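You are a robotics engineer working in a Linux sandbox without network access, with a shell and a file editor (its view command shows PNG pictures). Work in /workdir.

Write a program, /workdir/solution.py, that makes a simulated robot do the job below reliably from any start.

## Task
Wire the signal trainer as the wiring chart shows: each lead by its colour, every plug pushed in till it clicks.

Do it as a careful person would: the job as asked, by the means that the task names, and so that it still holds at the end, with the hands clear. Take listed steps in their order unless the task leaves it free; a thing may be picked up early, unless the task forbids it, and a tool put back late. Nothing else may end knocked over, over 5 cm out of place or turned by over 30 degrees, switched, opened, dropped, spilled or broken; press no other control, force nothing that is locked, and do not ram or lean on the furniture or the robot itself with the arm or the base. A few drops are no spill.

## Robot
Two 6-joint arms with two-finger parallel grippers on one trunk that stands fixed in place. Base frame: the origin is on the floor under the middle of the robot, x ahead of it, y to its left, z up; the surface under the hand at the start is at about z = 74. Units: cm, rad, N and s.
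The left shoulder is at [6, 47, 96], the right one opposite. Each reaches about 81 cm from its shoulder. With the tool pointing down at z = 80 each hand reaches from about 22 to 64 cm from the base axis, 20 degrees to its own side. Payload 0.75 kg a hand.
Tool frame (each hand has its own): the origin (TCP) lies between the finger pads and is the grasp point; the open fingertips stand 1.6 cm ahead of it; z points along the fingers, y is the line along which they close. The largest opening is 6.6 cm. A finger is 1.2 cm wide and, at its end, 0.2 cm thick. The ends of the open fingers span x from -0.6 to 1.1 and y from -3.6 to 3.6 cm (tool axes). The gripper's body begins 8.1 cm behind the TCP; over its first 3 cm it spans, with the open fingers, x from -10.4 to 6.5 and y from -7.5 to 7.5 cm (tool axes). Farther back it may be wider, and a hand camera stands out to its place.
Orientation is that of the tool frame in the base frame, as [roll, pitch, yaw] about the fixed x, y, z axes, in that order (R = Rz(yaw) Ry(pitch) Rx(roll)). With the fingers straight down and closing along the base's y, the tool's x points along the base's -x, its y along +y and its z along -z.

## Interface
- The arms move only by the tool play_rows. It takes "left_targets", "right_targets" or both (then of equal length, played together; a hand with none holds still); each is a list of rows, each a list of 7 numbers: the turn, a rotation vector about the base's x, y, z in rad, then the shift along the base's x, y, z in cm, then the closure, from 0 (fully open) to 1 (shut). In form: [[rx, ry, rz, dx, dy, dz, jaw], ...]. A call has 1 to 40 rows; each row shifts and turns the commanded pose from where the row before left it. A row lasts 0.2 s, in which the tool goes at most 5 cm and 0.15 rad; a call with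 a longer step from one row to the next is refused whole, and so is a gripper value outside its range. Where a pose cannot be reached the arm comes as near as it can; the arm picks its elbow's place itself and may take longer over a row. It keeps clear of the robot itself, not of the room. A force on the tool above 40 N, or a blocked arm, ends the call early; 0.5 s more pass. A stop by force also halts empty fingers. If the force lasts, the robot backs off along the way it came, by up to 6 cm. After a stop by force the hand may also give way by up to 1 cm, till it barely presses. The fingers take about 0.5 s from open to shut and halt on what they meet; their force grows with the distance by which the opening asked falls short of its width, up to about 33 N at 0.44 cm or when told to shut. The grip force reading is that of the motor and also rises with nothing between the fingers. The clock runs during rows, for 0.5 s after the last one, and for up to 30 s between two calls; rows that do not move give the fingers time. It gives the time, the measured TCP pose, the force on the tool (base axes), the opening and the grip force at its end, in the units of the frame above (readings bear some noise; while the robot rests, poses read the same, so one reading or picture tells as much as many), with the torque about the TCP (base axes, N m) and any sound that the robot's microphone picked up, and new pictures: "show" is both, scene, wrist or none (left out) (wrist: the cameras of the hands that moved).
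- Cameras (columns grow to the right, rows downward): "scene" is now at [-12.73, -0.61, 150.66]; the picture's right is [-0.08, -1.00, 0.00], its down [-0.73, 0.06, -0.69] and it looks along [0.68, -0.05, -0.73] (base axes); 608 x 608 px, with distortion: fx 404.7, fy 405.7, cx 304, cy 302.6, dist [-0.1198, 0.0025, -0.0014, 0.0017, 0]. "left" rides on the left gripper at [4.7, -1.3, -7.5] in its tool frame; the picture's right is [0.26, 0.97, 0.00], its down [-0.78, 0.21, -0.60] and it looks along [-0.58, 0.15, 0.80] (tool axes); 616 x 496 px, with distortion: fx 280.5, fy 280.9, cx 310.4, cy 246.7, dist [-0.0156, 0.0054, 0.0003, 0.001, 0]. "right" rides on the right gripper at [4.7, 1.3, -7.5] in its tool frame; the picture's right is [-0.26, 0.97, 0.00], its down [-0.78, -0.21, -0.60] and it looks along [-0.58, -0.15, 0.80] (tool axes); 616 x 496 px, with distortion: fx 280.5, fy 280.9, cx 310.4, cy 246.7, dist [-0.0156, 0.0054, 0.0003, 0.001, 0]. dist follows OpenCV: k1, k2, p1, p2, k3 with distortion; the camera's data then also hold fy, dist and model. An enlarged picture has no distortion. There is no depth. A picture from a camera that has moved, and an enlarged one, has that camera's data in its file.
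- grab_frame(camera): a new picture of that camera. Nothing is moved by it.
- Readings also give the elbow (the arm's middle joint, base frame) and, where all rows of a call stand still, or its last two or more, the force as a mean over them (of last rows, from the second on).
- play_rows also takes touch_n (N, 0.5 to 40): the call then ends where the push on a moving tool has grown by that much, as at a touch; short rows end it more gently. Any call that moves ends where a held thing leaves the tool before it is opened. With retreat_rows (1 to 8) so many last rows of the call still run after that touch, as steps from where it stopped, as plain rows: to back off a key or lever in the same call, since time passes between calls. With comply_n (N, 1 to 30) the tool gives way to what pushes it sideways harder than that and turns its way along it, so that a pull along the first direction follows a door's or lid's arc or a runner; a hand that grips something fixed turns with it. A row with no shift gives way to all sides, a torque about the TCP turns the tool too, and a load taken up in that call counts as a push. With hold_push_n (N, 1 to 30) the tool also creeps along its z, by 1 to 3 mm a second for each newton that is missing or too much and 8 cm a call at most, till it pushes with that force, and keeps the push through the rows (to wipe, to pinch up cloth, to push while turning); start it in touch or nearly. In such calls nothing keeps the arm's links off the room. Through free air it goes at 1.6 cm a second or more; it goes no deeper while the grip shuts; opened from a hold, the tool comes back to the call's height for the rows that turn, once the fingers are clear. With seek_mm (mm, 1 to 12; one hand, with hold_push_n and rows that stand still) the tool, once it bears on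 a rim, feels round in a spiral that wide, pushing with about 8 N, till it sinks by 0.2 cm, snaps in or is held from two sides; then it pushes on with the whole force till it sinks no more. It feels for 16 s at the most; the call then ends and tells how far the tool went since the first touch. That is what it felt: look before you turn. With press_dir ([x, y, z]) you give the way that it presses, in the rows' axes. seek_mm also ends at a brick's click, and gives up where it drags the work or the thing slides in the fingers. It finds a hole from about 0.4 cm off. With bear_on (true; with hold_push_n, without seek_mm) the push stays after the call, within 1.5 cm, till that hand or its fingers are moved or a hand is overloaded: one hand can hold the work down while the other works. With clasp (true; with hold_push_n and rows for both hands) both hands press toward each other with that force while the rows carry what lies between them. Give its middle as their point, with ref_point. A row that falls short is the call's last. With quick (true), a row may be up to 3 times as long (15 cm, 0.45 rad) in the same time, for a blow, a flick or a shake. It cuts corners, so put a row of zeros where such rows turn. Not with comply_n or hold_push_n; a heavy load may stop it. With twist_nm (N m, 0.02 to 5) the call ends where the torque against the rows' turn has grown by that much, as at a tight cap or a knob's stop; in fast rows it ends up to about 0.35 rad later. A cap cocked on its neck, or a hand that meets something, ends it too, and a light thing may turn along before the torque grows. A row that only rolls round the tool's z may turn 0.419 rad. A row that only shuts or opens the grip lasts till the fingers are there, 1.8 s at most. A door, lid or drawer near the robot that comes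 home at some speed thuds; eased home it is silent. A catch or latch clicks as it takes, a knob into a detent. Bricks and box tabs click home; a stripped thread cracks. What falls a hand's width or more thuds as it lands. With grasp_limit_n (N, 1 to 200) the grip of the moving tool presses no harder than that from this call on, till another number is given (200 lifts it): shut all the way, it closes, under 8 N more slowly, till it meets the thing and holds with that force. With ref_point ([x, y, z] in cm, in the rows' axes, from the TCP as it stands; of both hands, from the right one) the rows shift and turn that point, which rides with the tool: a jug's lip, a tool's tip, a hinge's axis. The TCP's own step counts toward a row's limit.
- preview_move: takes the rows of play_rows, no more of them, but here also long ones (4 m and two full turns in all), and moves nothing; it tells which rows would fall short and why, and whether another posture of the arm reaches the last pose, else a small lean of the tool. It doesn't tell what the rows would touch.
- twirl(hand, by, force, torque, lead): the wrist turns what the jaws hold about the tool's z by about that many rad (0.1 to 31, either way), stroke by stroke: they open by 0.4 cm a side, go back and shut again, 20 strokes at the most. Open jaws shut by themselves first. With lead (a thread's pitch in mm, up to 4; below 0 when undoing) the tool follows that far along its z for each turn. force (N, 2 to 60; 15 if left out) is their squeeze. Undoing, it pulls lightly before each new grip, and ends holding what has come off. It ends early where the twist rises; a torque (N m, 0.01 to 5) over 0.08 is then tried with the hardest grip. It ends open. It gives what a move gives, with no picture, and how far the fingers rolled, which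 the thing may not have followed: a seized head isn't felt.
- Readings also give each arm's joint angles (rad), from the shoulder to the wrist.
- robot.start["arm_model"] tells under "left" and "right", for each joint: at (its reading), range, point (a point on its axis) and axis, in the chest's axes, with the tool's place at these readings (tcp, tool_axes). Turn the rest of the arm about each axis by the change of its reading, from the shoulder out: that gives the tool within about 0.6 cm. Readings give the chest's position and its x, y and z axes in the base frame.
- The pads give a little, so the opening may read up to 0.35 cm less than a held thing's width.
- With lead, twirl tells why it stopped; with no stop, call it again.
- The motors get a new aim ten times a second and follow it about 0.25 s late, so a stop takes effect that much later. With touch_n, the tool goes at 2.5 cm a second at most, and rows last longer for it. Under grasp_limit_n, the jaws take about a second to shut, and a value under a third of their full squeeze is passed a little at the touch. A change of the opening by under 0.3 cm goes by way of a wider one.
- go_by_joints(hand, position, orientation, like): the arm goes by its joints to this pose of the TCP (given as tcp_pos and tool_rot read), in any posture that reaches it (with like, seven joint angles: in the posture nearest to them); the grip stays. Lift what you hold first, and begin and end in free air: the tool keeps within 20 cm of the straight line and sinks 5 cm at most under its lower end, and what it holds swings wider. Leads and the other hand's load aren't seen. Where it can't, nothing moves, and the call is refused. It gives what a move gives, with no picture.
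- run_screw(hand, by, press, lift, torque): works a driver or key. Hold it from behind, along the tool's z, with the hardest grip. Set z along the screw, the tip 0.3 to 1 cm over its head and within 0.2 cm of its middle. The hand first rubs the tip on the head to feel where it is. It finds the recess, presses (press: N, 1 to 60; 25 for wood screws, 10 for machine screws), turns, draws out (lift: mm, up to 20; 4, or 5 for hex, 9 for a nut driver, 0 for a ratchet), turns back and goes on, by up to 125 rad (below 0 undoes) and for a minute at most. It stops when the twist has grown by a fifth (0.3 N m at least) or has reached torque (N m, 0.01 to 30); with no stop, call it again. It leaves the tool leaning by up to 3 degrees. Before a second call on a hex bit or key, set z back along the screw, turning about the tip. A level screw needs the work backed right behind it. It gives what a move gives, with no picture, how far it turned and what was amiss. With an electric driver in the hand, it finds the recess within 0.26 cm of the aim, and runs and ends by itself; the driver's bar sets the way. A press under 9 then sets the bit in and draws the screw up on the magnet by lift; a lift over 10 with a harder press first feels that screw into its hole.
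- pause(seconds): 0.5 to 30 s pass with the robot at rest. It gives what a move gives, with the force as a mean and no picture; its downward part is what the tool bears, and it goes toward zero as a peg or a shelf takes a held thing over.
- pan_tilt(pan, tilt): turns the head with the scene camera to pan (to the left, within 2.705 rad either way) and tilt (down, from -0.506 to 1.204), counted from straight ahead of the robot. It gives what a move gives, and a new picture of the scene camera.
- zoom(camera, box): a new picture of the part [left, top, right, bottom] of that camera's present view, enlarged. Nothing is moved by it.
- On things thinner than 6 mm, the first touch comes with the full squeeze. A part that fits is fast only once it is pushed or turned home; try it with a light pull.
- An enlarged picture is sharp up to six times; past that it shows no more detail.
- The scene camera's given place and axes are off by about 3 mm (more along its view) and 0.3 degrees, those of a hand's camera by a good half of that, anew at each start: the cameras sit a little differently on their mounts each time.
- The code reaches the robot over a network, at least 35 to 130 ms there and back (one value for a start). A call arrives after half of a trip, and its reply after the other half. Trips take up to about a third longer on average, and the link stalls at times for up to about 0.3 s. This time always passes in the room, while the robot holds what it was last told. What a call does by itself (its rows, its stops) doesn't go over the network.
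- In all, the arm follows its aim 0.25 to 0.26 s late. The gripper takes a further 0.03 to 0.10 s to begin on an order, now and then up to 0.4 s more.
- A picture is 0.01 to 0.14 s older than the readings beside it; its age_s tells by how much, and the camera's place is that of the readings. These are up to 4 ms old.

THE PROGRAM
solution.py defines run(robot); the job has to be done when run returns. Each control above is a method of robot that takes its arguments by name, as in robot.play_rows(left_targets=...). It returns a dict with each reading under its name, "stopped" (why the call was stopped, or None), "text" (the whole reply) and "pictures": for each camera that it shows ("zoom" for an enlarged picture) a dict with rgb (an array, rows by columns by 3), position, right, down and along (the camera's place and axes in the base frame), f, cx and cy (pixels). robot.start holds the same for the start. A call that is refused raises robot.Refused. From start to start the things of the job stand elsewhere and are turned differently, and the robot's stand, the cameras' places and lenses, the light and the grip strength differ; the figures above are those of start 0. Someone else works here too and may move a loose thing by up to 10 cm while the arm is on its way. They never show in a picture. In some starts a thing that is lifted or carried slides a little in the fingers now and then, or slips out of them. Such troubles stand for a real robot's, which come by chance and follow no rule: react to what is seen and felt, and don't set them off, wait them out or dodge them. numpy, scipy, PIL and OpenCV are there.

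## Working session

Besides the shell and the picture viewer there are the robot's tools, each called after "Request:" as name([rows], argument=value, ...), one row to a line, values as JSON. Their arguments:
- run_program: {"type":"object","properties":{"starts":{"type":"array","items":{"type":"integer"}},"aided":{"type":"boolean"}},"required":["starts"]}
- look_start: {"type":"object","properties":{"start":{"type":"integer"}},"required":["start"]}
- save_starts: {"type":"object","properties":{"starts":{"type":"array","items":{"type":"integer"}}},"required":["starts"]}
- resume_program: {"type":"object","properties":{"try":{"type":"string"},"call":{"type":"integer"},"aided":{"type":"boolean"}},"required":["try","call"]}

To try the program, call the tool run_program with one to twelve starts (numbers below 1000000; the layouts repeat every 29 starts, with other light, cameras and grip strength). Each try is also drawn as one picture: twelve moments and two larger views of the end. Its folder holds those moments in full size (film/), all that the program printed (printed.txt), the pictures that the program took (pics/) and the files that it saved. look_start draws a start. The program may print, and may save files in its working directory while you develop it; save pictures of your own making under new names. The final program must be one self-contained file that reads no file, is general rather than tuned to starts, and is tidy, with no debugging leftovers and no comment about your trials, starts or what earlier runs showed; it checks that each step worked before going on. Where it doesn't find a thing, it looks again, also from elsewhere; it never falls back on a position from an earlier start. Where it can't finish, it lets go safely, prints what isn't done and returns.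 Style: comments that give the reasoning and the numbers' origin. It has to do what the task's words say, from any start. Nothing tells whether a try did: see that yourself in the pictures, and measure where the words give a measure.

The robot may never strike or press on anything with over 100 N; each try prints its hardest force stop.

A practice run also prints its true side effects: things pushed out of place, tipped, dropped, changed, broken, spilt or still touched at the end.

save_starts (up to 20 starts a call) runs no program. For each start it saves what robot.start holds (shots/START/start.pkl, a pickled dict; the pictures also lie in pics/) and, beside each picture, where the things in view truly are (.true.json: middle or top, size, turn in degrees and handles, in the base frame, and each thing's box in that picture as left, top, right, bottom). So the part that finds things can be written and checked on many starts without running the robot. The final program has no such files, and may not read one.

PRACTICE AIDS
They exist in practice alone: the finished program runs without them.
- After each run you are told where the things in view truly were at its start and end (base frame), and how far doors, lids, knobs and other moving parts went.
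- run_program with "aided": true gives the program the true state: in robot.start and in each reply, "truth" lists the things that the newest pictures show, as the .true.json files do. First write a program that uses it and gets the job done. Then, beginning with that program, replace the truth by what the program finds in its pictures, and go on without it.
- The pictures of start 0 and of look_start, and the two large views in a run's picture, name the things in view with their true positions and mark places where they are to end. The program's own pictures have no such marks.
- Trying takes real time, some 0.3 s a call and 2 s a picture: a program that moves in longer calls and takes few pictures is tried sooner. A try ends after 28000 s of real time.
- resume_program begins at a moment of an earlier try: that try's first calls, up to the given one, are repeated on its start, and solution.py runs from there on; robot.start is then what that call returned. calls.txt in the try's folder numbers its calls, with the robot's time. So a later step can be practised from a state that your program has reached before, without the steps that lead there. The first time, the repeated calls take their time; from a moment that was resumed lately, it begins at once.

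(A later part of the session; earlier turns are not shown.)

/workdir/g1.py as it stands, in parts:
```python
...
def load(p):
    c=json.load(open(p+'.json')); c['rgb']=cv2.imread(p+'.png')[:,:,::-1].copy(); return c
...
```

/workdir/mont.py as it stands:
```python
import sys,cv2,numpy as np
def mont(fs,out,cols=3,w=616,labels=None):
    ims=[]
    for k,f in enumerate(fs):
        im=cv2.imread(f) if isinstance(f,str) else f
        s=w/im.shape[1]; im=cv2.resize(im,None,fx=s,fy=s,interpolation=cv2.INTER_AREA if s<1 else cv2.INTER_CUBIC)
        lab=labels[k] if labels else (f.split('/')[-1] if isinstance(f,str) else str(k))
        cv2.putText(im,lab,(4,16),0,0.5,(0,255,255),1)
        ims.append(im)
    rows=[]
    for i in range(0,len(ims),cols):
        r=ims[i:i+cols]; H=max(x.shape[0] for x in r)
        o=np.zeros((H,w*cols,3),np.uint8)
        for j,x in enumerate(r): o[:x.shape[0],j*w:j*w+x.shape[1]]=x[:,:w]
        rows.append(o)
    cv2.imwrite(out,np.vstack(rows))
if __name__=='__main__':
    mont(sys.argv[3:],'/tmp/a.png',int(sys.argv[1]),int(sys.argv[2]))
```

```bash
cd /workdir; python3 -c "
import json
for i in range(29):
    T={}
    for c in ['scene','left','right']:
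        for t in json.load(open(f'shots/{i}/pics/000_{c}.true.json'))['things']:
            if 'plug' not in t['name'] and 'lead' not in t['name']: T[(t['name'],tuple(t['centre']))]=t.get('axis')
    print(i,T)
"
```

```text
0 {('flat card box lid flap', (40.5, 37.2, 74.1)): [-1.0, 0.0, 0.0]}
1 {('flat card box lid flap', (40.5, 42.2, 74.1)): [-1.0, 0.0, 0.0]}
2 {('solenoid coil', (37.7, -39.8, 76.1)): None}
3 {('solenoid coil', (37.7, -39.8, 76.1)): None}
4 {('solenoid coil', (37.7, -34.8, 76.1)): None}
5 {('flat card box lid flap', (40.5, 42.2, 74.1)): [-1.0, 0.0, 0.0]}
6 {('solenoid coil', (37.7, -39.8, 76.1)): None}
7 {('flat card box lid flap', (40.5, 42.2, 74.1)): [-1.0, 0.0, 0.0]}
8 {('solenoid coil', (37.7, -34.8, 76.1)): None}
9 {('solenoid coil', (37.7, -34.8, 76.1)): None}
10 {('flat card box lid flap', (40.5, 42.2, 74.1)): [-1.0, 0.0, 0.0]}
11 {('solenoid coil', (37.7, -39.8, 76.1)): None}
12 {('solenoid coil', (37.7, -39.8, 76.1)): None}
13 {('flat card box lid flap', (40.5, 42.2, 74.1)): [-1.0, 0.0, 0.0]}
14 {('solenoid coil', (37.7, -39.8, 76.1)): None}
15 {('solenoid coil', (37.7, -34.8, 76.1)): None}
16 {('solenoid coil', (37.7, -49.8, 76.1)): None}
17 {('solenoid coil', (37.7, -39.8, 76.1)): None}
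18 {('solenoid coil', (37.7, -34.8, 76.1)): None}
19 {('solenoid coil', (37.7, -39.8, 76.1)): None}
20 {('solenoid coil', (37.7, -34.8, 76.1)): None}
21 {('solenoid coil', (37.7, -39.8, 76.1)): None}
22 {('flat card box lid flap', (40.5, 37.2, 74.1)): [-1.0, 0.0, 0.0]}
23 {('solenoid coil', (37.7, -39.8, 76.1)): None}
24 {('flat card box lid flap', (40.5, 37.2, 74.1)): [-1.0, 0.0, 0.0]}
25 {('solenoid coil', (37.7, -39.8, 76.1)): None}
26 {('solenoid coil', (37.7, -44.8, 76.1)): None}
27 {('flat card box lid flap', (40.5, 42.2, 74.1)): [-1.0, 0.0, 0.0]}
28 {('flat card box lid flap', (40.5, 32.2, 74.1)): [-1.0, 0.0, 0.0]}
```

```bash
cd /workdir; cat > exp_base.py <<'EOF'
import numpy as np, pickle, time
from scipy.spatial.transform import Rotation as Rot
np.set_printoptions(precision=3,suppress=True,linewidth=200)
class B:
    def __init__(s,robot):
        s.r=robot; s.last=robot.start; s.jaw={'left':0,'right':0}; s.log=[('start',{},robot.start)]
    def call(s,name,**k):
        r=getattr(s.r,name)(**k)
        if 'left_tcp_pos' in r: s.last=r
        s.log.append((name,k,r))
        return r
    def pose(s,h):
        return np.array(s.last[h+'_tcp_pos']),Rot.from_euler('xyz',s.last[h+'_tool_rot']).as_matrix()
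    def rows(s,h,rows,**k):
        r=s.call('play_rows',**{h+'_targets':[list(map(float,x)) for x in rows]},**k)
        print(len(s.log)-1,h,r['time_s'],r[h+'_tcp_pos'],r[h+'_tool_rot'],r[h+'_ft_force'],r[h+'_opening'],r[h+'_gripper_force'],r['stopped'],{a:r[a] for a in r if not a.startswith(('left','right','chest','head','pictures','truth','text','time','stopped'))})
        return r
    def goto(s,h,p,R,jaw=None,step=3,**k):
        if jaw is not None: s.jaw[h]=jaw
        p0,R0=s.pose(h); d=np.array(p)-p0; w=Rot.from_matrix(R@R0.T).as_rotvec()
        n=int(max(1,np.ceil(np.linalg.norm(d)/step),np.ceil(np.linalg.norm(w)/0.14)))
        return s.rows(h,[[*(w/n),*(d/n),s.jaw[h]]]*n,**k)
    def zoom(s,c,box): return s.call('zoom',camera=c,box=box)
    def save(s): pickle.dump(s.log,open('log.pkl','wb'))
def ori(yaw,pitch=0,roll=0):
    d=np.radians
    return (Rot.from_euler('z',d(yaw))*Rot.from_euler('x',d(-roll))*Rot.from_euler('y',d(-pitch))).as_matrix()@np.diag([-1.,1,-1])
EOF
cat exp_base.py > solution.py; cat >> solution.py <<'EOF'
def run(robot):
    b=B(robot)
    try: go(b)
    finally: b.save()
def go(b):
    b.call('play_rows',right_targets=[[0,0,0,0,-3,0,0]]*7)
    print(b.call('preview_move',left_targets=[[0,0,0,0,0,0,0]])['text'])
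    print(b.call('preview_move',left_targets=[[0,0,0,40,-30,0,0]])['text'])
    R=ori(90,30); c=np.array([35.5,12.3,74.65]); z=R[:,2]
    b.goto('left',c-9*z,R,jaw=0.5,show='both')
    b.goto('left',c-5*z,R,show='wrist')
    b.goto('left',c-3*z,R,show='wrist')
    b.zoom('left',[208,80,408,280])
    b.rows('left',[[0,0,0,*(z*0.3),0.5]]*12,touch_n=4,show='both')
    b.zoom('left',[208,80,408,280])
    b.rows('left',[[0,0,0,0,0,0,1]],show='wrist')
    b.jaw['left']=1
    b.zoom('left',[208,80,408,280])
    p,_=b.pose('left')
    b.goto('left',p+[0,0,8],R,show='both')
    b.zoom('left',[208,80,408,280])
    R=ori(0,30); s=np.array([54.4,23.1,77.2]); z=R[:,2]
    b.goto('left',s+[-9,0,5]-z,R,show='both')
    b.goto('left',s+[-7,0,0]-z,R,show='both')
    b.zoom('left',[208,120,408,320])
    b.goto('left',s+[-5,0,0]-z,R,show='both')
    b.zoom('left',[208,120,408,320])
    b.zoom('scene',[150,250,250,350])
EOF
```

```text
(no output)
```

Request:
run_program(starts=[0], aided=true)

```text
start 0: the program ran to its end; ended at 18 s after 19 calls; force stops 0; side effects: patch red a is still touched; picture: runs/005_start0/film.png
truly, at the start (base frame, cm): yellow lead middle [25.0, 0.9, 74.3]; yellow plug middle [22.6, 22.8, 74.6], turned -44.0 degrees; yellow plug middle [27.0, -21.0, 74.6], turned -46.0 degrees; black lead middle [41.3, 6.7, 74.3]; black plug middle [39.9, 28.5, 74.6], turned -33.0 degrees; black plug middle [39.4, -15.3, 74.6], turned -46.0 degrees; red lead middle [35.7, -9.4, 74.3]; red plug middle [35.5, 12.6, 74.6], turned -93.0 degrees; red plug middle [35.6, -31.4, 74.6], turned -51.0 degrees; green lead middle [46.6, -12.0, 74.3]; green plug middle [45.0, 9.6, 74.6], turned -81.0 degrees; green plug middle [44.3, -33.8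, 74.6], turned -79.0 degrees; blue lead middle [48.7, -4.8, 74.4]; blue plug middle [52.3, 15.7, 74.6], turned -155.0 degrees; blue plug middle [42.6, -25.2, 74.6], turned -172.0 degrees; flat card box lid flap middle [40.5, 37.2, 74.1], turned to 0.0 degrees (shut 90.0, open 0.0)
truly, at the end (base frame, cm): yellow lead middle [25.0, 0.9, 74.3]; yellow plug middle [22.6, 22.8, 74.6], turned -44.0 degrees; yellow plug middle [27.0, -21.0, 74.6], turned -46.0 degrees; black lead middle [41.3, 6.7, 74.3]; black plug middle [39.9, 28.5, 74.6], turned -33.0 degrees; black plug middle [39.4, -15.3, 74.6], turned -46.0 degrees; red lead middle [37.3, 9.8, 74.7]; red plug middle [49.6, 24.6, 76.2], turned 124.0 degrees; red plug middle [34.4, -11.5, 74.6], turned 66.0 degrees; green lead middle [46.6, -12.0, 74.3]; green plug middle [45.0, 9.6, 74.6], turned -81.0 degrees; green plug middle [44.3, -33.8, 74.6], turned -79.0 degrees; blue lead middle [48.7, -4.8, 74.4]; blue plug middle [52.3, 15.7, 74.6], turned -155.0 degrees; blue plug middle [42.6, -25.2, 74.6], turned -172.0 degrees; flat card box lid flap middle [40.5, 37.2, 74.1], turned to 0.0 degrees (shut 90.0, open 0.0)
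truly, parts that move: flat card box lid flap turns from 90 (shut) to 0 (open) degrees: 0 at the start, 0 to 0 on the way, 0 at the end; flat card box right lid wing turns from 90 (shut) to 0 (open) degrees: 0 at the start, 0 to 0 on the way, 0 at the end
every row is in reach
left hand would fall short: row 1 (row 1: the arm is stretched; short by 39.4 cm and 0.0 rad; no clear posture reaches the last pose from here)
4 left 5.3 [35.31, 8.1, 82.58] [-3.135, 0.547, -1.58] [-5.7, 11.9, 1.4] 3.3 0.1 None {}
5 left 6.3 [35.42, 10.03, 78.21] [3.133, 0.538, -1.573] [7.9, -13.6, -4.4] 3.3 0.0 None {}
6 left 7.1 [35.35, 10.74, 77.04] [3.133, 0.527, -1.576] [10.0, -15.0, -6.6] 3.3 0.1 None {}
8 left 9.7 [35.19, 11.51, 75.62] [-3.141, 0.51, -1.571] [0.6, -1.3, -0.2] 3.29 0.0 stopped in row 9 (left hand): the force on the tool changed by as much as was asked; the commanded pose now lies on the row's line, as far along as the tool got {}
10 left 10.8 [35.16, 11.55, 75.79] [3.14, 0.515, -1.569] [-6.0, 9.9, 2.7] 1.2 33.4 None {}
12 left 12.1 [35.1, 11.71, 82.6] [3.123, 0.538, -1.58] [1.1, -1.3, -5.6] 1.19 33.0 None {}
14 left 15.2 [45.13, 22.85, 83.64] [-3.135, 0.468, -3.133] [7.6, -6.1, -6.1] 1.2 33.1 None {}
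15 left 16.3 [46.89, 22.83, 79.19] [-3.117, 0.541, -3.138] [0.3, -2.0, 3.3] 1.2 32.9 None {}
17 left 17.3 [48.64, 23.26, 77.77] [3.133, 0.519, 3.135] [-6.3, 4.5, 3.2] 1.2 33.0 None {}
```

```bash
cd /workdir; d=runs/$(ls -t runs | head -1); ls $d/pics/*.png | xargs -n1 basename | tr '\n' ' '; head -30 $d/printed.txt
```

```text
000_left.png 000_right.png 000_scene.png 004_left.png 004_scene.png 005_left.png 006_left.png 007_zoom.png 008_left.png 008_scene.png 009_zoom.png 010_left.png 011_zoom.png 012_left.png 012_scene.png 013_zoom.png 014_left.png 014_scene.png 015_left.png 015_scene.png 016_zoom.png 017_left.png 017_scene.png 018_zoom.png 019_zoom.png every row is in reach
left hand would fall short: row 1 (row 1: the arm is stretched; short by 39.4 cm and 0.0 rad; no clear posture reaches the last pose from here)
4 left 5.3 [35.31, 8.1, 82.58] [-3.135, 0.547, -1.58] [-5.7, 11.9, 1.4] 3.3 0.1 None {}
5 left 6.3 [35.42, 10.03, 78.21] [3.133, 0.538, -1.573] [7.9, -13.6, -4.4] 3.3 0.0 None {}
6 left 7.1 [35.35, 10.74, 77.04] [3.133, 0.527, -1.576] [10.0, -15.0, -6.6] 3.3 0.1 None {}
8 left 9.7 [35.19, 11.51, 75.62] [-3.141, 0.51, -1.571] [0.6, -1.3, -0.2] 3.29 0.0 stopped in row 9 (left hand): the force on the tool changed by as much as was asked; the commanded pose now lies on the row's line, as far along as the tool got {}
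10 left 10.8 [35.16, 11.55, 75.79] [3.14, 0.515, -1.569] [-6.0, 9.9, 2.7] 1.2 33.4 None {}
12 left 12.1 [35.1, 11.71, 82.6] [3.123, 0.538, -1.58] [1.1, -1.3, -5.6] 1.19 33.0 None {}
14 left 15.2 [45.13, 22.85, 83.64] [-3.135, 0.468, -3.133] [7.6, -6.1, -6.1] 1.2 33.1 None {}
15 left 16.3 [46.89, 22.83, 79.19] [-3.117, 0.541, -3.138] [0.3, -2.0, 3.3] 1.2 32.9 None {}
17 left 17.3 [48.64, 23.26, 77.77] [3.133, 0.519, 3.135] [-6.3, 4.5, 3.2] 1.2 33.0 None {}
```

```bash
cd /workdir/runs/005_start0/pics; python3 ../../../mont.py 3 616 004_left.png 006_left.png 009_zoom.png 011_zoom.png 012_left.png 014_left.png 016_zoom.png 017_left.png 018_zoom.png 012_scene.png 017_scene.png 019_zoom.png
```

```text
(no output)
```

View /tmp/a.png

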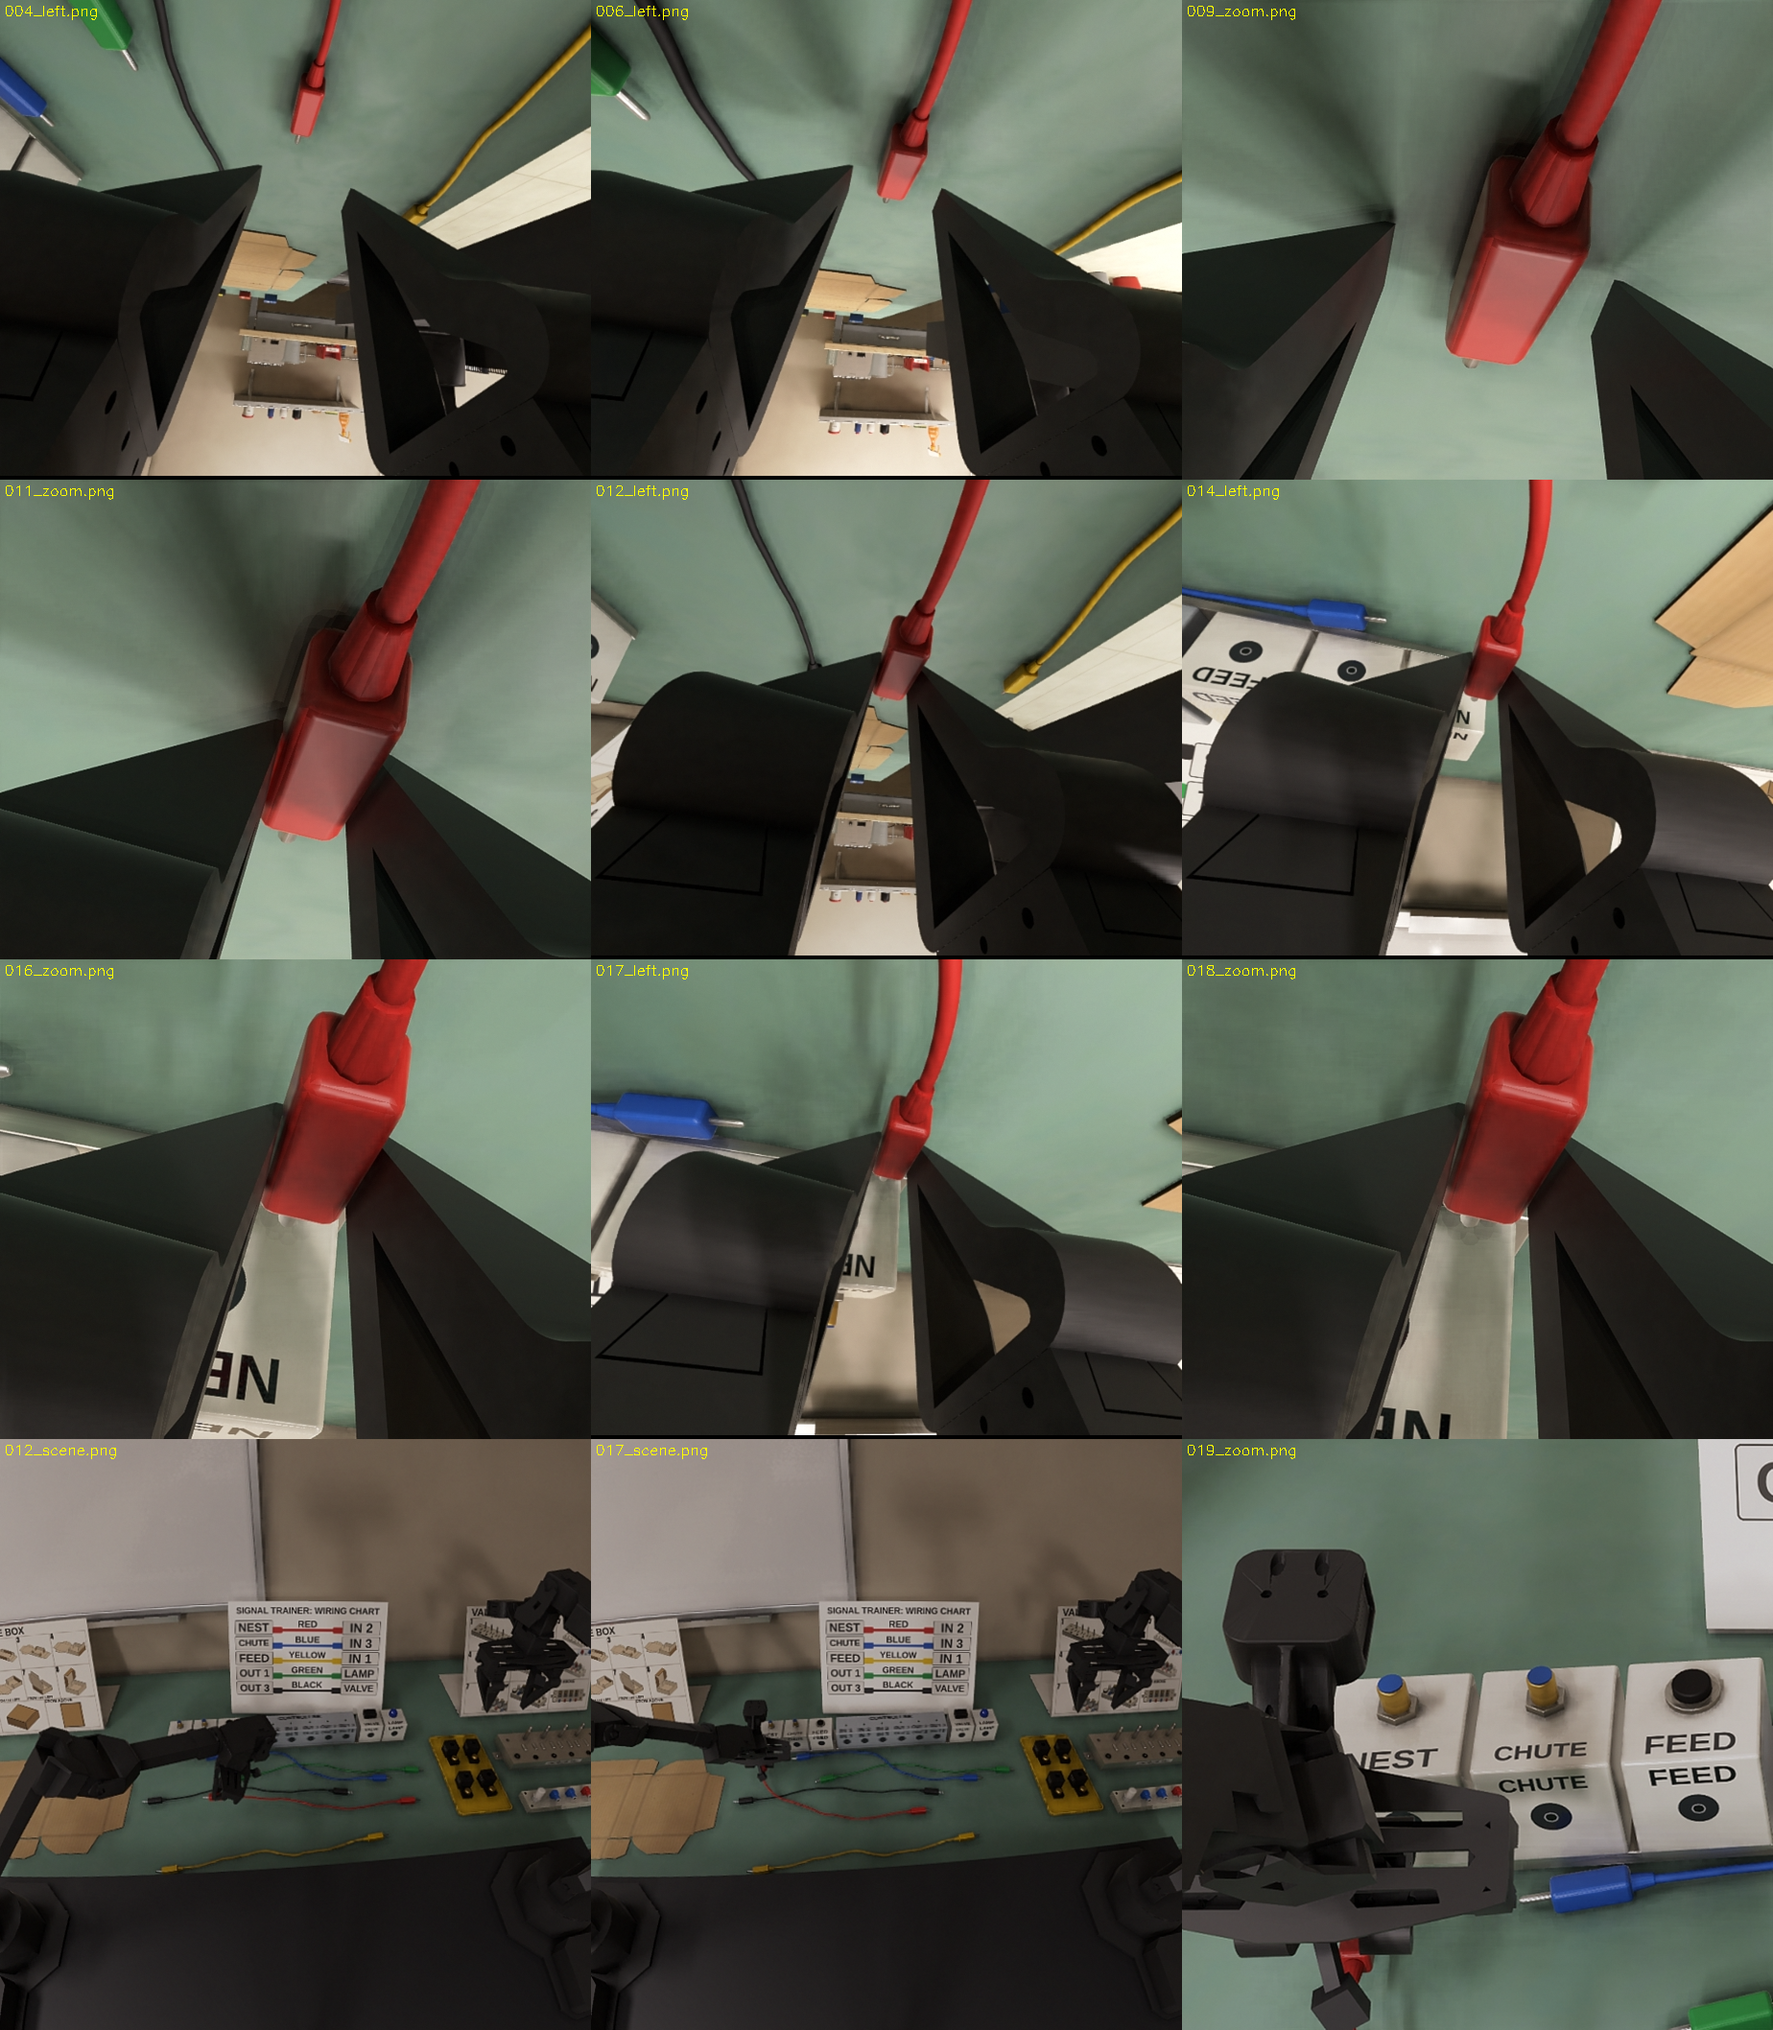

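```bash
cd /workdir; cat exp_base.py > solution.py; cat >> solution.py <<'EOF'
def run(robot):
    b=B(robot)
    try: go(b)
    finally: b.save()
def tr(b,r):
    T=r['truth']; p,_=b.pose('left')
    pl=min([t for t in T if t['name']=='red plug'],key=lambda t:np.linalg.norm(np.array(t['centre'])-p))
    ld=[t for t in T if t['name']=='red lead'][0]
    c=np.array(pl['centre']); e=min(ld['corners'],key=lambda x:np.linalg.norm(np.array(x)-c))
    print('   truth',pl['centre'],pl['yaw'],pl['tilt'],pl['foot_top_z'],'end',e)
    return c
def go(b):
    b.jaw['left']=1
    s=np.array([54.4,23.33,77.2])
    r=b.rows('left',[[0,0,0,0,0,0,1]],show='wrist'); c=tr(b,r)
    for d in (1.6,1.2,0.8,0.4):
        e=s-[2.9+d,0,0]-c
        r=b.rows('left',[[0,0,0,*(e/2),1]]*2,show='wrist'); c=tr(b,r)
        b.zoom('left',[258,140,378,260])
    r=b.rows('left',[[0,0,0,0,0,0,1]]*5,hold_push_n=15,seek_mm=5,press_dir=[1,0,0],show='wrist'); print(r['text']); tr(b,r)
    b.zoom('left',[258,140,378,260])
    r=b.rows('left',[[0,0,0,0,0,0,1]]*10,hold_push_n=20,press_dir=[1,0,0],show='wrist'); print(r['text'][:300]); tr(b,r)
    r=b.rows('left',[[0,0,0,0,0,0,0.6]],show='wrist'); tr(b,r)
    r=b.rows('left',[[0,0,0,-0.5,0,1.5,0.6]]*6,show='both'); tr(b,r)
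    b.zoom('scene',[150,270,250,370])
EOF
tail -3 runs/005_start0/calls.txt
```

```text
17 17.3 s play_rows
18 17.4 s zoom
19 17.5 s zoom
```

Request:
resume_program(try="005_start0", call=17, aided=true)

```text
start 0: the program ran to its end; ended at 46 s after 15 calls; force stops 1, the hardest at 40 N; side effects: none; picture: runs/006_start0/film.png
truly, at the start (base frame, cm): yellow lead middle [25.0, 0.9, 74.3]; yellow plug middle [22.6, 22.8, 74.6], turned -44.0 degrees; yellow plug middle [27.0, -21.0, 74.6], turned -46.0 degrees; black lead middle [41.3, 6.7, 74.3]; black plug middle [39.9, 28.5, 74.6], turned -33.0 degrees; black plug middle [39.4, -15.3, 74.6], turned -46.0 degrees; red lead middle [35.7, -9.4, 74.3]; red plug middle [35.5, 12.6, 74.6], turned -93.0 degrees; red plug middle [35.6, -31.4, 74.6], turned -51.0 degrees; green lead middle [46.6, -12.0, 74.3]; green plug middle [45.0, 9.6, 74.6], turned -81.0 degrees; green plug middle [44.3, -33.8, 74.6], turned -79.0 degrees; blue lead middle [48.7, -4.8, 74.4]; blue plug middle [52.3, 15.7, 74.6], turned -155.0 degrees; blue plug middle [42.6, -25.2, 74.6], turned -172.0 degrees; flat card box lid flap middle [40.5, 37.2, 74.1], turned to 0.0 degrees (shut 90.0, open 0.0)
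truly, at the end (base frame, cm): yellow lead middle [25.0, 0.9, 74.3]; yellow plug middle [22.6, 22.8, 74.6], turned -44.0 degrees; yellow plug middle [27.0, -21.0, 74.6], turned -46.0 degrees; black lead middle [41.3, 6.7, 74.3]; black plug middle [39.9, 28.5, 74.6], turned 83.0 degrees; black plug middle [39.4, -15.3, 74.6], turned -50.0 degrees; red lead middle [37.4, 9.4, 74.4]; red plug middle [51.1, 23.8, 74.6], turned -129.0 degrees; red plug middle [34.4, -11.5, 74.6], turned -33.0 degrees; green lead middle [46.6, -12.0, 74.3]; green plug middle [45.0, 9.6, 74.6], turned -81.0 degrees; green plug middle [44.3, -33.8, 74.6], turned -79.0 degrees; blue lead middle [48.7, -4.8, 74.4]; blue plug middle [52.3, 15.7, 74.6], turned -155.0 degrees; blue plug middle [42.6, -25.2, 74.6], turned -172.0 degrees; flat card box lid flap middle [40.5, 37.2, 74.1], turned to 0.0 degrees (shut 90.0, open 0.0)
truly, parts that move: flat card box lid flap turns from 90 (shut) to 0 (open) degrees: 0 at the start, 0 to 0 on the way, 0 at the end
.6] 1.2 32.5 None {}
   truth [50.6, 23.3, 77.2] 128.0 86 [76.3, 78.1] end [47.9, 23.2, 77.4]
8 left 22.4 [50.37, 21.83, 78.81] [3.133, 0.517, 3.131] [-8.6, 4.8, 2.9] 1.2 32.9 None {}
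   truth [51.1, 23.1, 77.2] 129.0 86 [76.3, 78.0] end [48.4, 23.1, 77.3]
10 left 39.7 [50.84, 21.67, 78.27] [3.128, 0.49, 3.082] [-10.1, -5.9, 4.1] 1.19 33.2 None {'the left tool went since the first touch': [0.3, -0.15, -0.29]}
time_s: 39.7
left_tcp_pos: [50.84, 21.67, 78.27]
left_tool_rot: [3.128, 0.49, 3.082]
left_ft_force: [-10.1, -5.9, 4.1]
left_mean force: [-17.83, 1.98, 1.17]
left_wrist_torque: [0.21, 0.49, 0.31]
left_opening: 1.19
left_gripper_force: 33.2
left_joint angles: [0.614, 0.614, 0.0, 1.74, -0.642, 0.449, 1.094]
left_elbow: [24.11, 34.27, 117.08]
right_tcp_pos: [30.9, -38.4, 109.31]
right_tool_rot: [-3.14, -0.016, -3.14]
right_ft_force: [1.3, 0.6, -0.1]
right_mean force: [0.43, 0.43, 0.4]
right_wrist_torque: [-0.03, 0.07, 0.0]
right_opening: 6.63
right_gripper_force: 0.1
right_joint angles: [0.33, -0.3, 0.0, 1.777, 0.003, 1.682, 0.328]
right_elbow: [2.77, -48.0, 126.61]
left joints allow a turn about the tool's z of: [4.189, -1.92]
the left tool went since the first touch: [0.3, -0.15, -0.29]
chest position: [-0.04, -0.02, 95.99]
chest axes: [[1.0, 0.0, 0.0004], [0.0, 1.0, 0.0001], [-0.0004, -0.0001, 1.0]]
head pan, tilt: [-0.077, 0.817]
   truth [51.3, 22.9, 76.6] 163.0 73 [75.1, 78.1] end [48.7, 22.9, 77.4]
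12 left 42.5 [50.9, 21.55, 77.99] [3.115, 0.468, 3.074] [0.8, -0.5, 0.0] 1.19 32.6 stopped in row 10 (left hand): the force on the tool passed its limit at 40 N (the readings are from after the stop); the commanded pose is now the measured one {'stops so far': '1, the hardest at 40 N'}
time_s: 42.5
left_tcp_pos: [50.9, 21.55, 77.99]
left_tool_rot: [3.115, 0.468, 3.074]
left_ft_force: [0.8, -0.5, 0.0]
left_mean force: [-28.43, 3.74, 10.28]
left_wrist_torque: [-0.09, 0.02, 0.02]
left_opening: 1.19
left_gripper_force: 32.6
left_joint angles: [0.614, 0.628, 0.0, 1.716, -0.592, 0.476, 
   truth [51.2, 22.8, 76.3] 163.0 71 [74.7, 77.9] end [48.7, 22.9, 77.1]
13 left 43.6 [51.01, 21.57, 78.01] [3.114, 0.473, 3.07] [2.9, -2.2, 0.2] 2.69 0.1 None {'stops so far': '1, the hardest at 40 N'}
   truth [51.1, 23.8, 74.6] -129.0 90 [74.0, 75.3] end [48.4, 23.3, 74.6]
14 left 45.4 [48.23, 21.65, 86.31] [3.11, 0.466, 3.073] [8.6, -6.1, -5.8] 2.69 0.1 None {'stops so far': '1, the hardest at 40 N'}
   truth [51.1, 23.8, 74.6] -129.0 90 [74.0, 75.3] end [48.4, 23.3, 74.6]
```

```bash
cd /workdir; d=runs/$(ls -t runs | head -1); ls $d/pics/*.png | xargs -n1 basename | tr '\n' ' '; cat $d/printed.txt | cut -c1-400
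```

```text
021_left.png 021_scene.png 022_left.png 023_left.png 024_zoom.png 025_left.png 026_zoom.png 027_left.png 028_zoom.png 029_left.png 031_zoom.png 032_left.png 034_zoom.png 035_left.png 036_left.png 037_left.png 037_scene.png 038_zoom.png 1 left 18.1 [48.69, 23.2, 77.76] [3.135, 0.519, 3.136] [-6.7, 4.4, 3.0] 1.2 32.8 None {}
   truth [49.6, 24.6, 76.2] 124.0 87 [75.3, 77.0] end [46.9, 24.6, 76.3]
2 left 19.1 [48.84, 22.18, 78.41] [3.131, 0.515, 3.136] [-5.3, 4.6, 0.8] 1.2 33.1 None {}
   truth [49.7, 23.6, 76.8] 127.0 86 [75.9, 77.7] end [47.0, 23.5, 77.0]
4 left 20.2 [49.43, 21.76, 79.03] [3.133, 0.518, 3.135] [-7.8, 5.6, 3.2] 1.2 32.9 None {}
   truth [50.2, 23.1, 77.4] 127.0 86 [76.5, 78.3] end [47.5, 23.1, 77.5]
6 left 21.3 [49.87, 21.94, 78.86] [3.131, 0.517, 3.135] [-6.5, 5.1, 2.6] 1.2 32.5 None {}
   truth [50.6, 23.3, 77.2] 128.0 86 [76.3, 78.1] end [47.9, 23.2, 77.4]
8 left 22.4 [50.37, 21.83, 78.81] [3.133, 0.517, 3.131] [-8.6, 4.8, 2.9] 1.2 32.9 None {}
   truth [51.1, 23.1, 77.2] 129.0 86 [76.3, 78.0] end [48.4, 23.1, 77.3]
10 left 39.7 [50.84, 21.67, 78.27] [3.128, 0.49, 3.082] [-10.1, -5.9, 4.1] 1.19 33.2 None {'the left tool went since the first touch': [0.3, -0.15, -0.29]}
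time_s: 39.7
left_tcp_pos: [50.84, 21.67, 78.27]
left_tool_rot: [3.128, 0.49, 3.082]
left_ft_force: [-10.1, -5.9, 4.1]
left_mean force: [-17.83, 1.98, 1.17]
left_wrist_torque: [0.21, 0.49, 0.31]
left_opening: 1.19
left_gripper_force: 33.2
left_joint angles: [0.614, 0.614, 0.0, 1.74, -0.642, 0.449, 1.094]
left_elbow: [24.11, 34.27, 117.08]
right_tcp_pos: [30.9, -38.4, 109.31]
right_tool_rot: [-3.14, -0.016, -3.14]
right_ft_force: [1.3, 0.6, -0.1]
right_mean force: [0.43, 0.43, 0.4]
right_wrist_torque: [-0.03, 0.07, 0.0]
right_opening: 6.63
right_gripper_force: 0.1
right_joint angles: [0.33, -0.3, 0.0, 1.777, 0.003, 1.682, 0.328]
right_elbow: [2.77, -48.0, 126.61]
left joints allow a turn about the tool's z of: [4.189, -1.92]
the left tool went since the first touch: [0.3, -0.15, -0.29]
chest position: [-0.04, -0.02, 95.99]
chest axes: [[1.0, 0.0, 0.0004], [0.0, 1.0, 0.0001], [-0.0004, -0.0001, 1.0]]
head pan, tilt: [-0.077, 0.817]
   truth [51.3, 22.9, 76.6] 163.0 73 [75.1, 78.1] end [48.7, 22.9, 77.4]
12 left 42.5 [50.9, 21.55, 77.99] [3.115, 0.468, 3.074] [0.8, -0.5, 0.0] 1.19 32.6 stopped in row 10 (left hand): the force on the tool passed its limit at 40 N (the readings are from after the stop); the commanded pose is now the measured one {'stops so far': '1, the hardest at 40 N'}
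time_s: 42.5
left_tcp_pos: [50.9, 21.55, 77.99]
left_tool_rot: [3.115, 0.468, 3.074]
left_ft_force: [0.8, -0.5, 0.0]
left_mean force: [-28.43, 3.74, 10.28]
left_wrist_torque: [-0.09, 0.02, 0.02]
left_opening: 1.19
left_gripper_force: 32.6
left_joint angles: [0.614, 0.628, 0.0, 1.716, -0.592, 0.476, 
   truth [51.2, 22.8, 76.3] 163.0 71 [74.7, 77.9] end [48.7, 22.9, 77.1]
13 left 43.6 [51.01, 21.57, 78.01] [3.114, 0.473, 3.07] [2.9, -2.2, 0.2] 2.69 0.1 None {'stops so far': '1, the hardest at 40 N'}
   truth [51.1, 23.8, 74.6] -129.0 90 [74.0, 75.3] end [48.4, 23.3, 74.6]
14 left 45.4 [48.23, 21.65, 86.31] [3.11, 0.466, 3.073] [8.6, -6.1, -5.8] 2.69 0.1 None {'stops so far': '1, the hardest at 40 N'}
   truth [51.1, 23.8, 74.6] -129.0 90 [74.0, 75.3] end [48.4, 23.3, 74.6]
```

```bash
cd /workdir/runs/006_start0/pics; python3 ../../../mont.py 3 600 024_zoom.png 026_zoom.png 028_zoom.png 031_zoom.png 034_zoom.png 036_left.png
```

```text
(no output)
```

View /tmp/a.png

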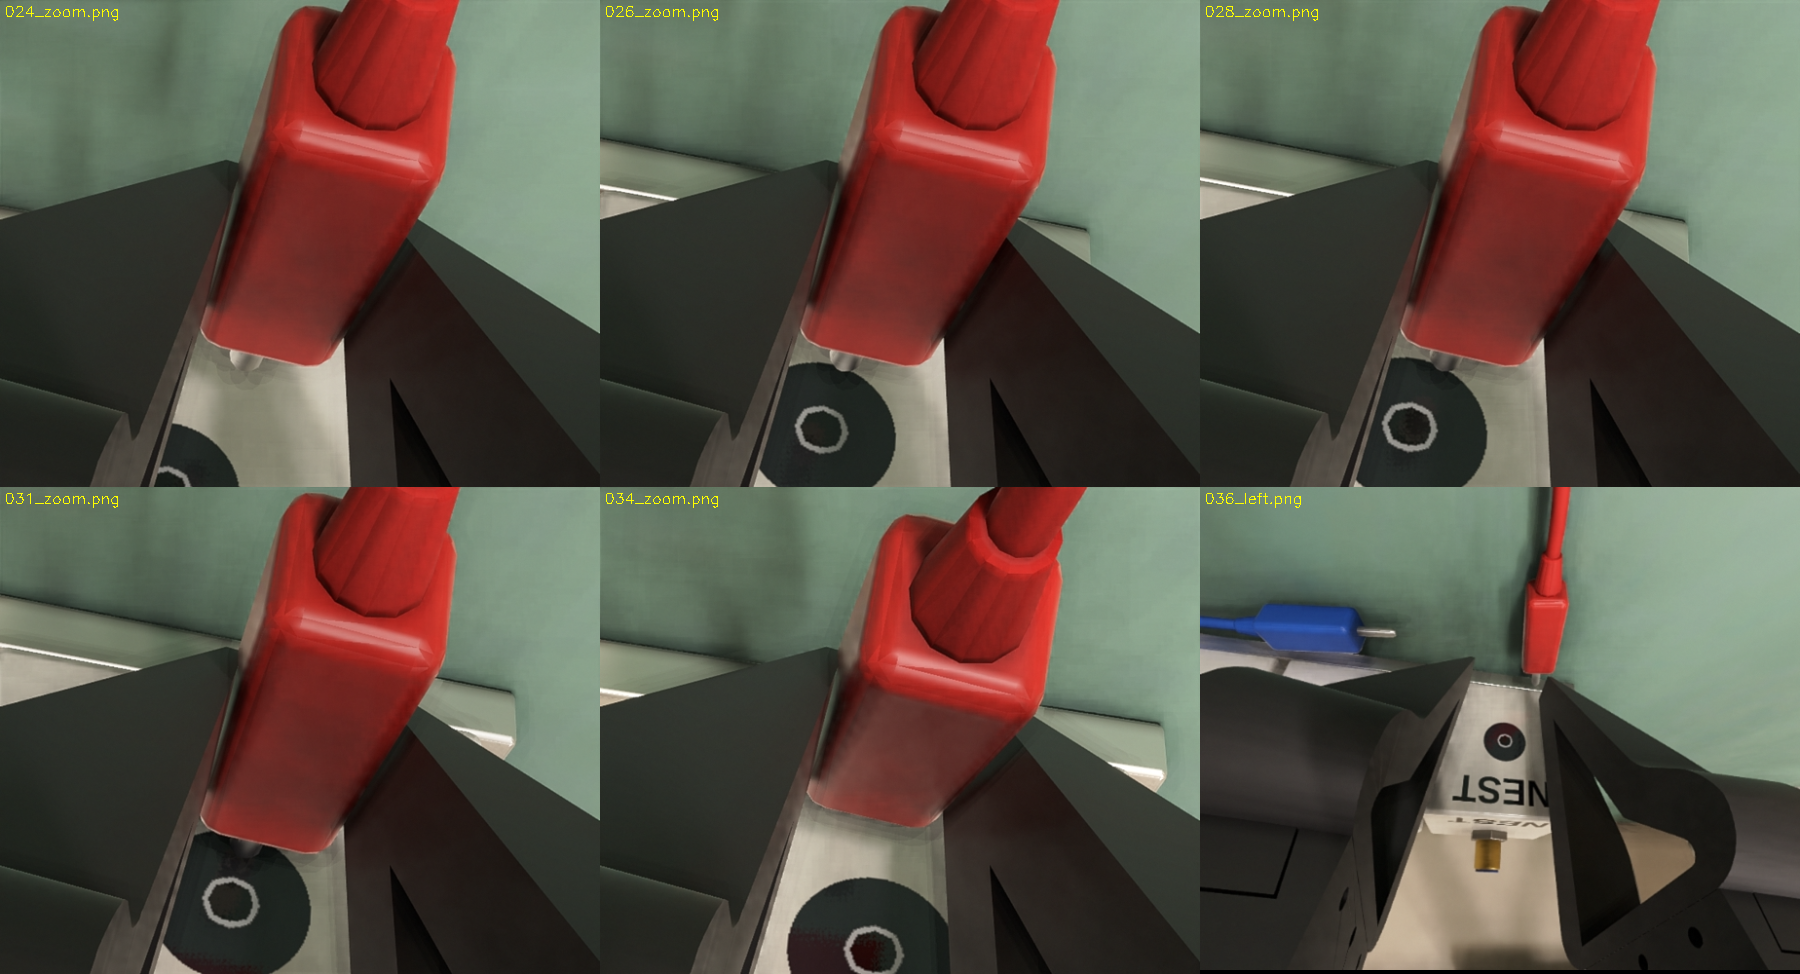

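```bash
cd /workdir; cat exp_base.py > solution.py; cat >> solution.py <<'EOF'
def run(robot):
    b=B(robot)
    try: go(b)
    finally: b.save()
def both(b,tg,jaw,**k):
    D={}
    for h,(p,R) in tg.items():
        p0,R0=b.pose(h); D[h]=(np.array(p)-p0,Rot.from_matrix(R@R0.T).as_rotvec())
    n=int(max(max(np.ceil(np.linalg.norm(d)/3),np.ceil(np.linalg.norm(w)/0.14)) for d,w in D.values()))
    return b.call('play_rows',**{h+'_targets':[[*map(float,w/n),*map(float,d/n),jaw]]*n for h,(d,w) in D.items()},**k)
def box(pic,pts):
    d=np.array(pts)-pic['position']; x=d@pic['right']/(d@pic['along']); y=d@pic['down']/(d@pic['along'])
    k=1+pic['dist'][0]*(x*x+y*y); u=x*k*pic['f']+pic['cx']; v=y*k*pic['fy']+pic['cy']
    return [int(max(0,u.min())),int(max(0,v.min())),int(min(607,u.max())),int(min(607,v.max()))]
def go(b):
    t0=time.time()
    both(b,{'left':([30,42,100],ori(0)),'right':([30,-42,100],ori(0))},0,show='wrist')
    r=b.call('pan_tilt',pan=0.0,tilt=0.85); pic=r['pictures']['scene']
    for y in (-22,0,22): b.zoom('scene',box(pic,[[54,y-14,74],[54,y+14,74],[60,y,82]]))
    b.zoom('scene',box(pic,[[70,-25,74],[70,25,74],[75,0,100]]))
    for y in (-23,23): b.zoom('scene',box(pic,[[x,y+s,74] for x in (20,55) for s in (-26,26)]))
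    both(b,{'left':([32,25,88],ori(0)),'right':([32,-25,88],ori(0))},0,show='wrist')
    for j in (0.5,0.8,1.0):
        b.call('play_rows',left_targets=[[0,0,0,0,0,0,j]],right_targets=[[0,0,0,0,0,0,j]],show='wrist')
    r=both(b,{'left':([48,8,80],ori(0,28,25)),'right':([48,-20,80],ori(0,28,-10))},0.0,show='both')
    rng=np.random.default_rng(1); P={h:np.zeros(6) for h in ('left','right')}
    for i in range(45):
        rows={}
        for h in P:
            d=rng.normal(size=6)*np.r_[[0.004]*3,[0.2]*3]*rng.choice([0.4,1,1.5])-0.1*P[h]; P[h]+=d
            rows[h+'_targets']=[[*map(float,d),0.0]]
        b.call('play_rows',**rows)
        if i<16: b.call('grab_frame',camera='left')
    print('real',time.time()-t0)
EOF
```

```text
(no output)
```

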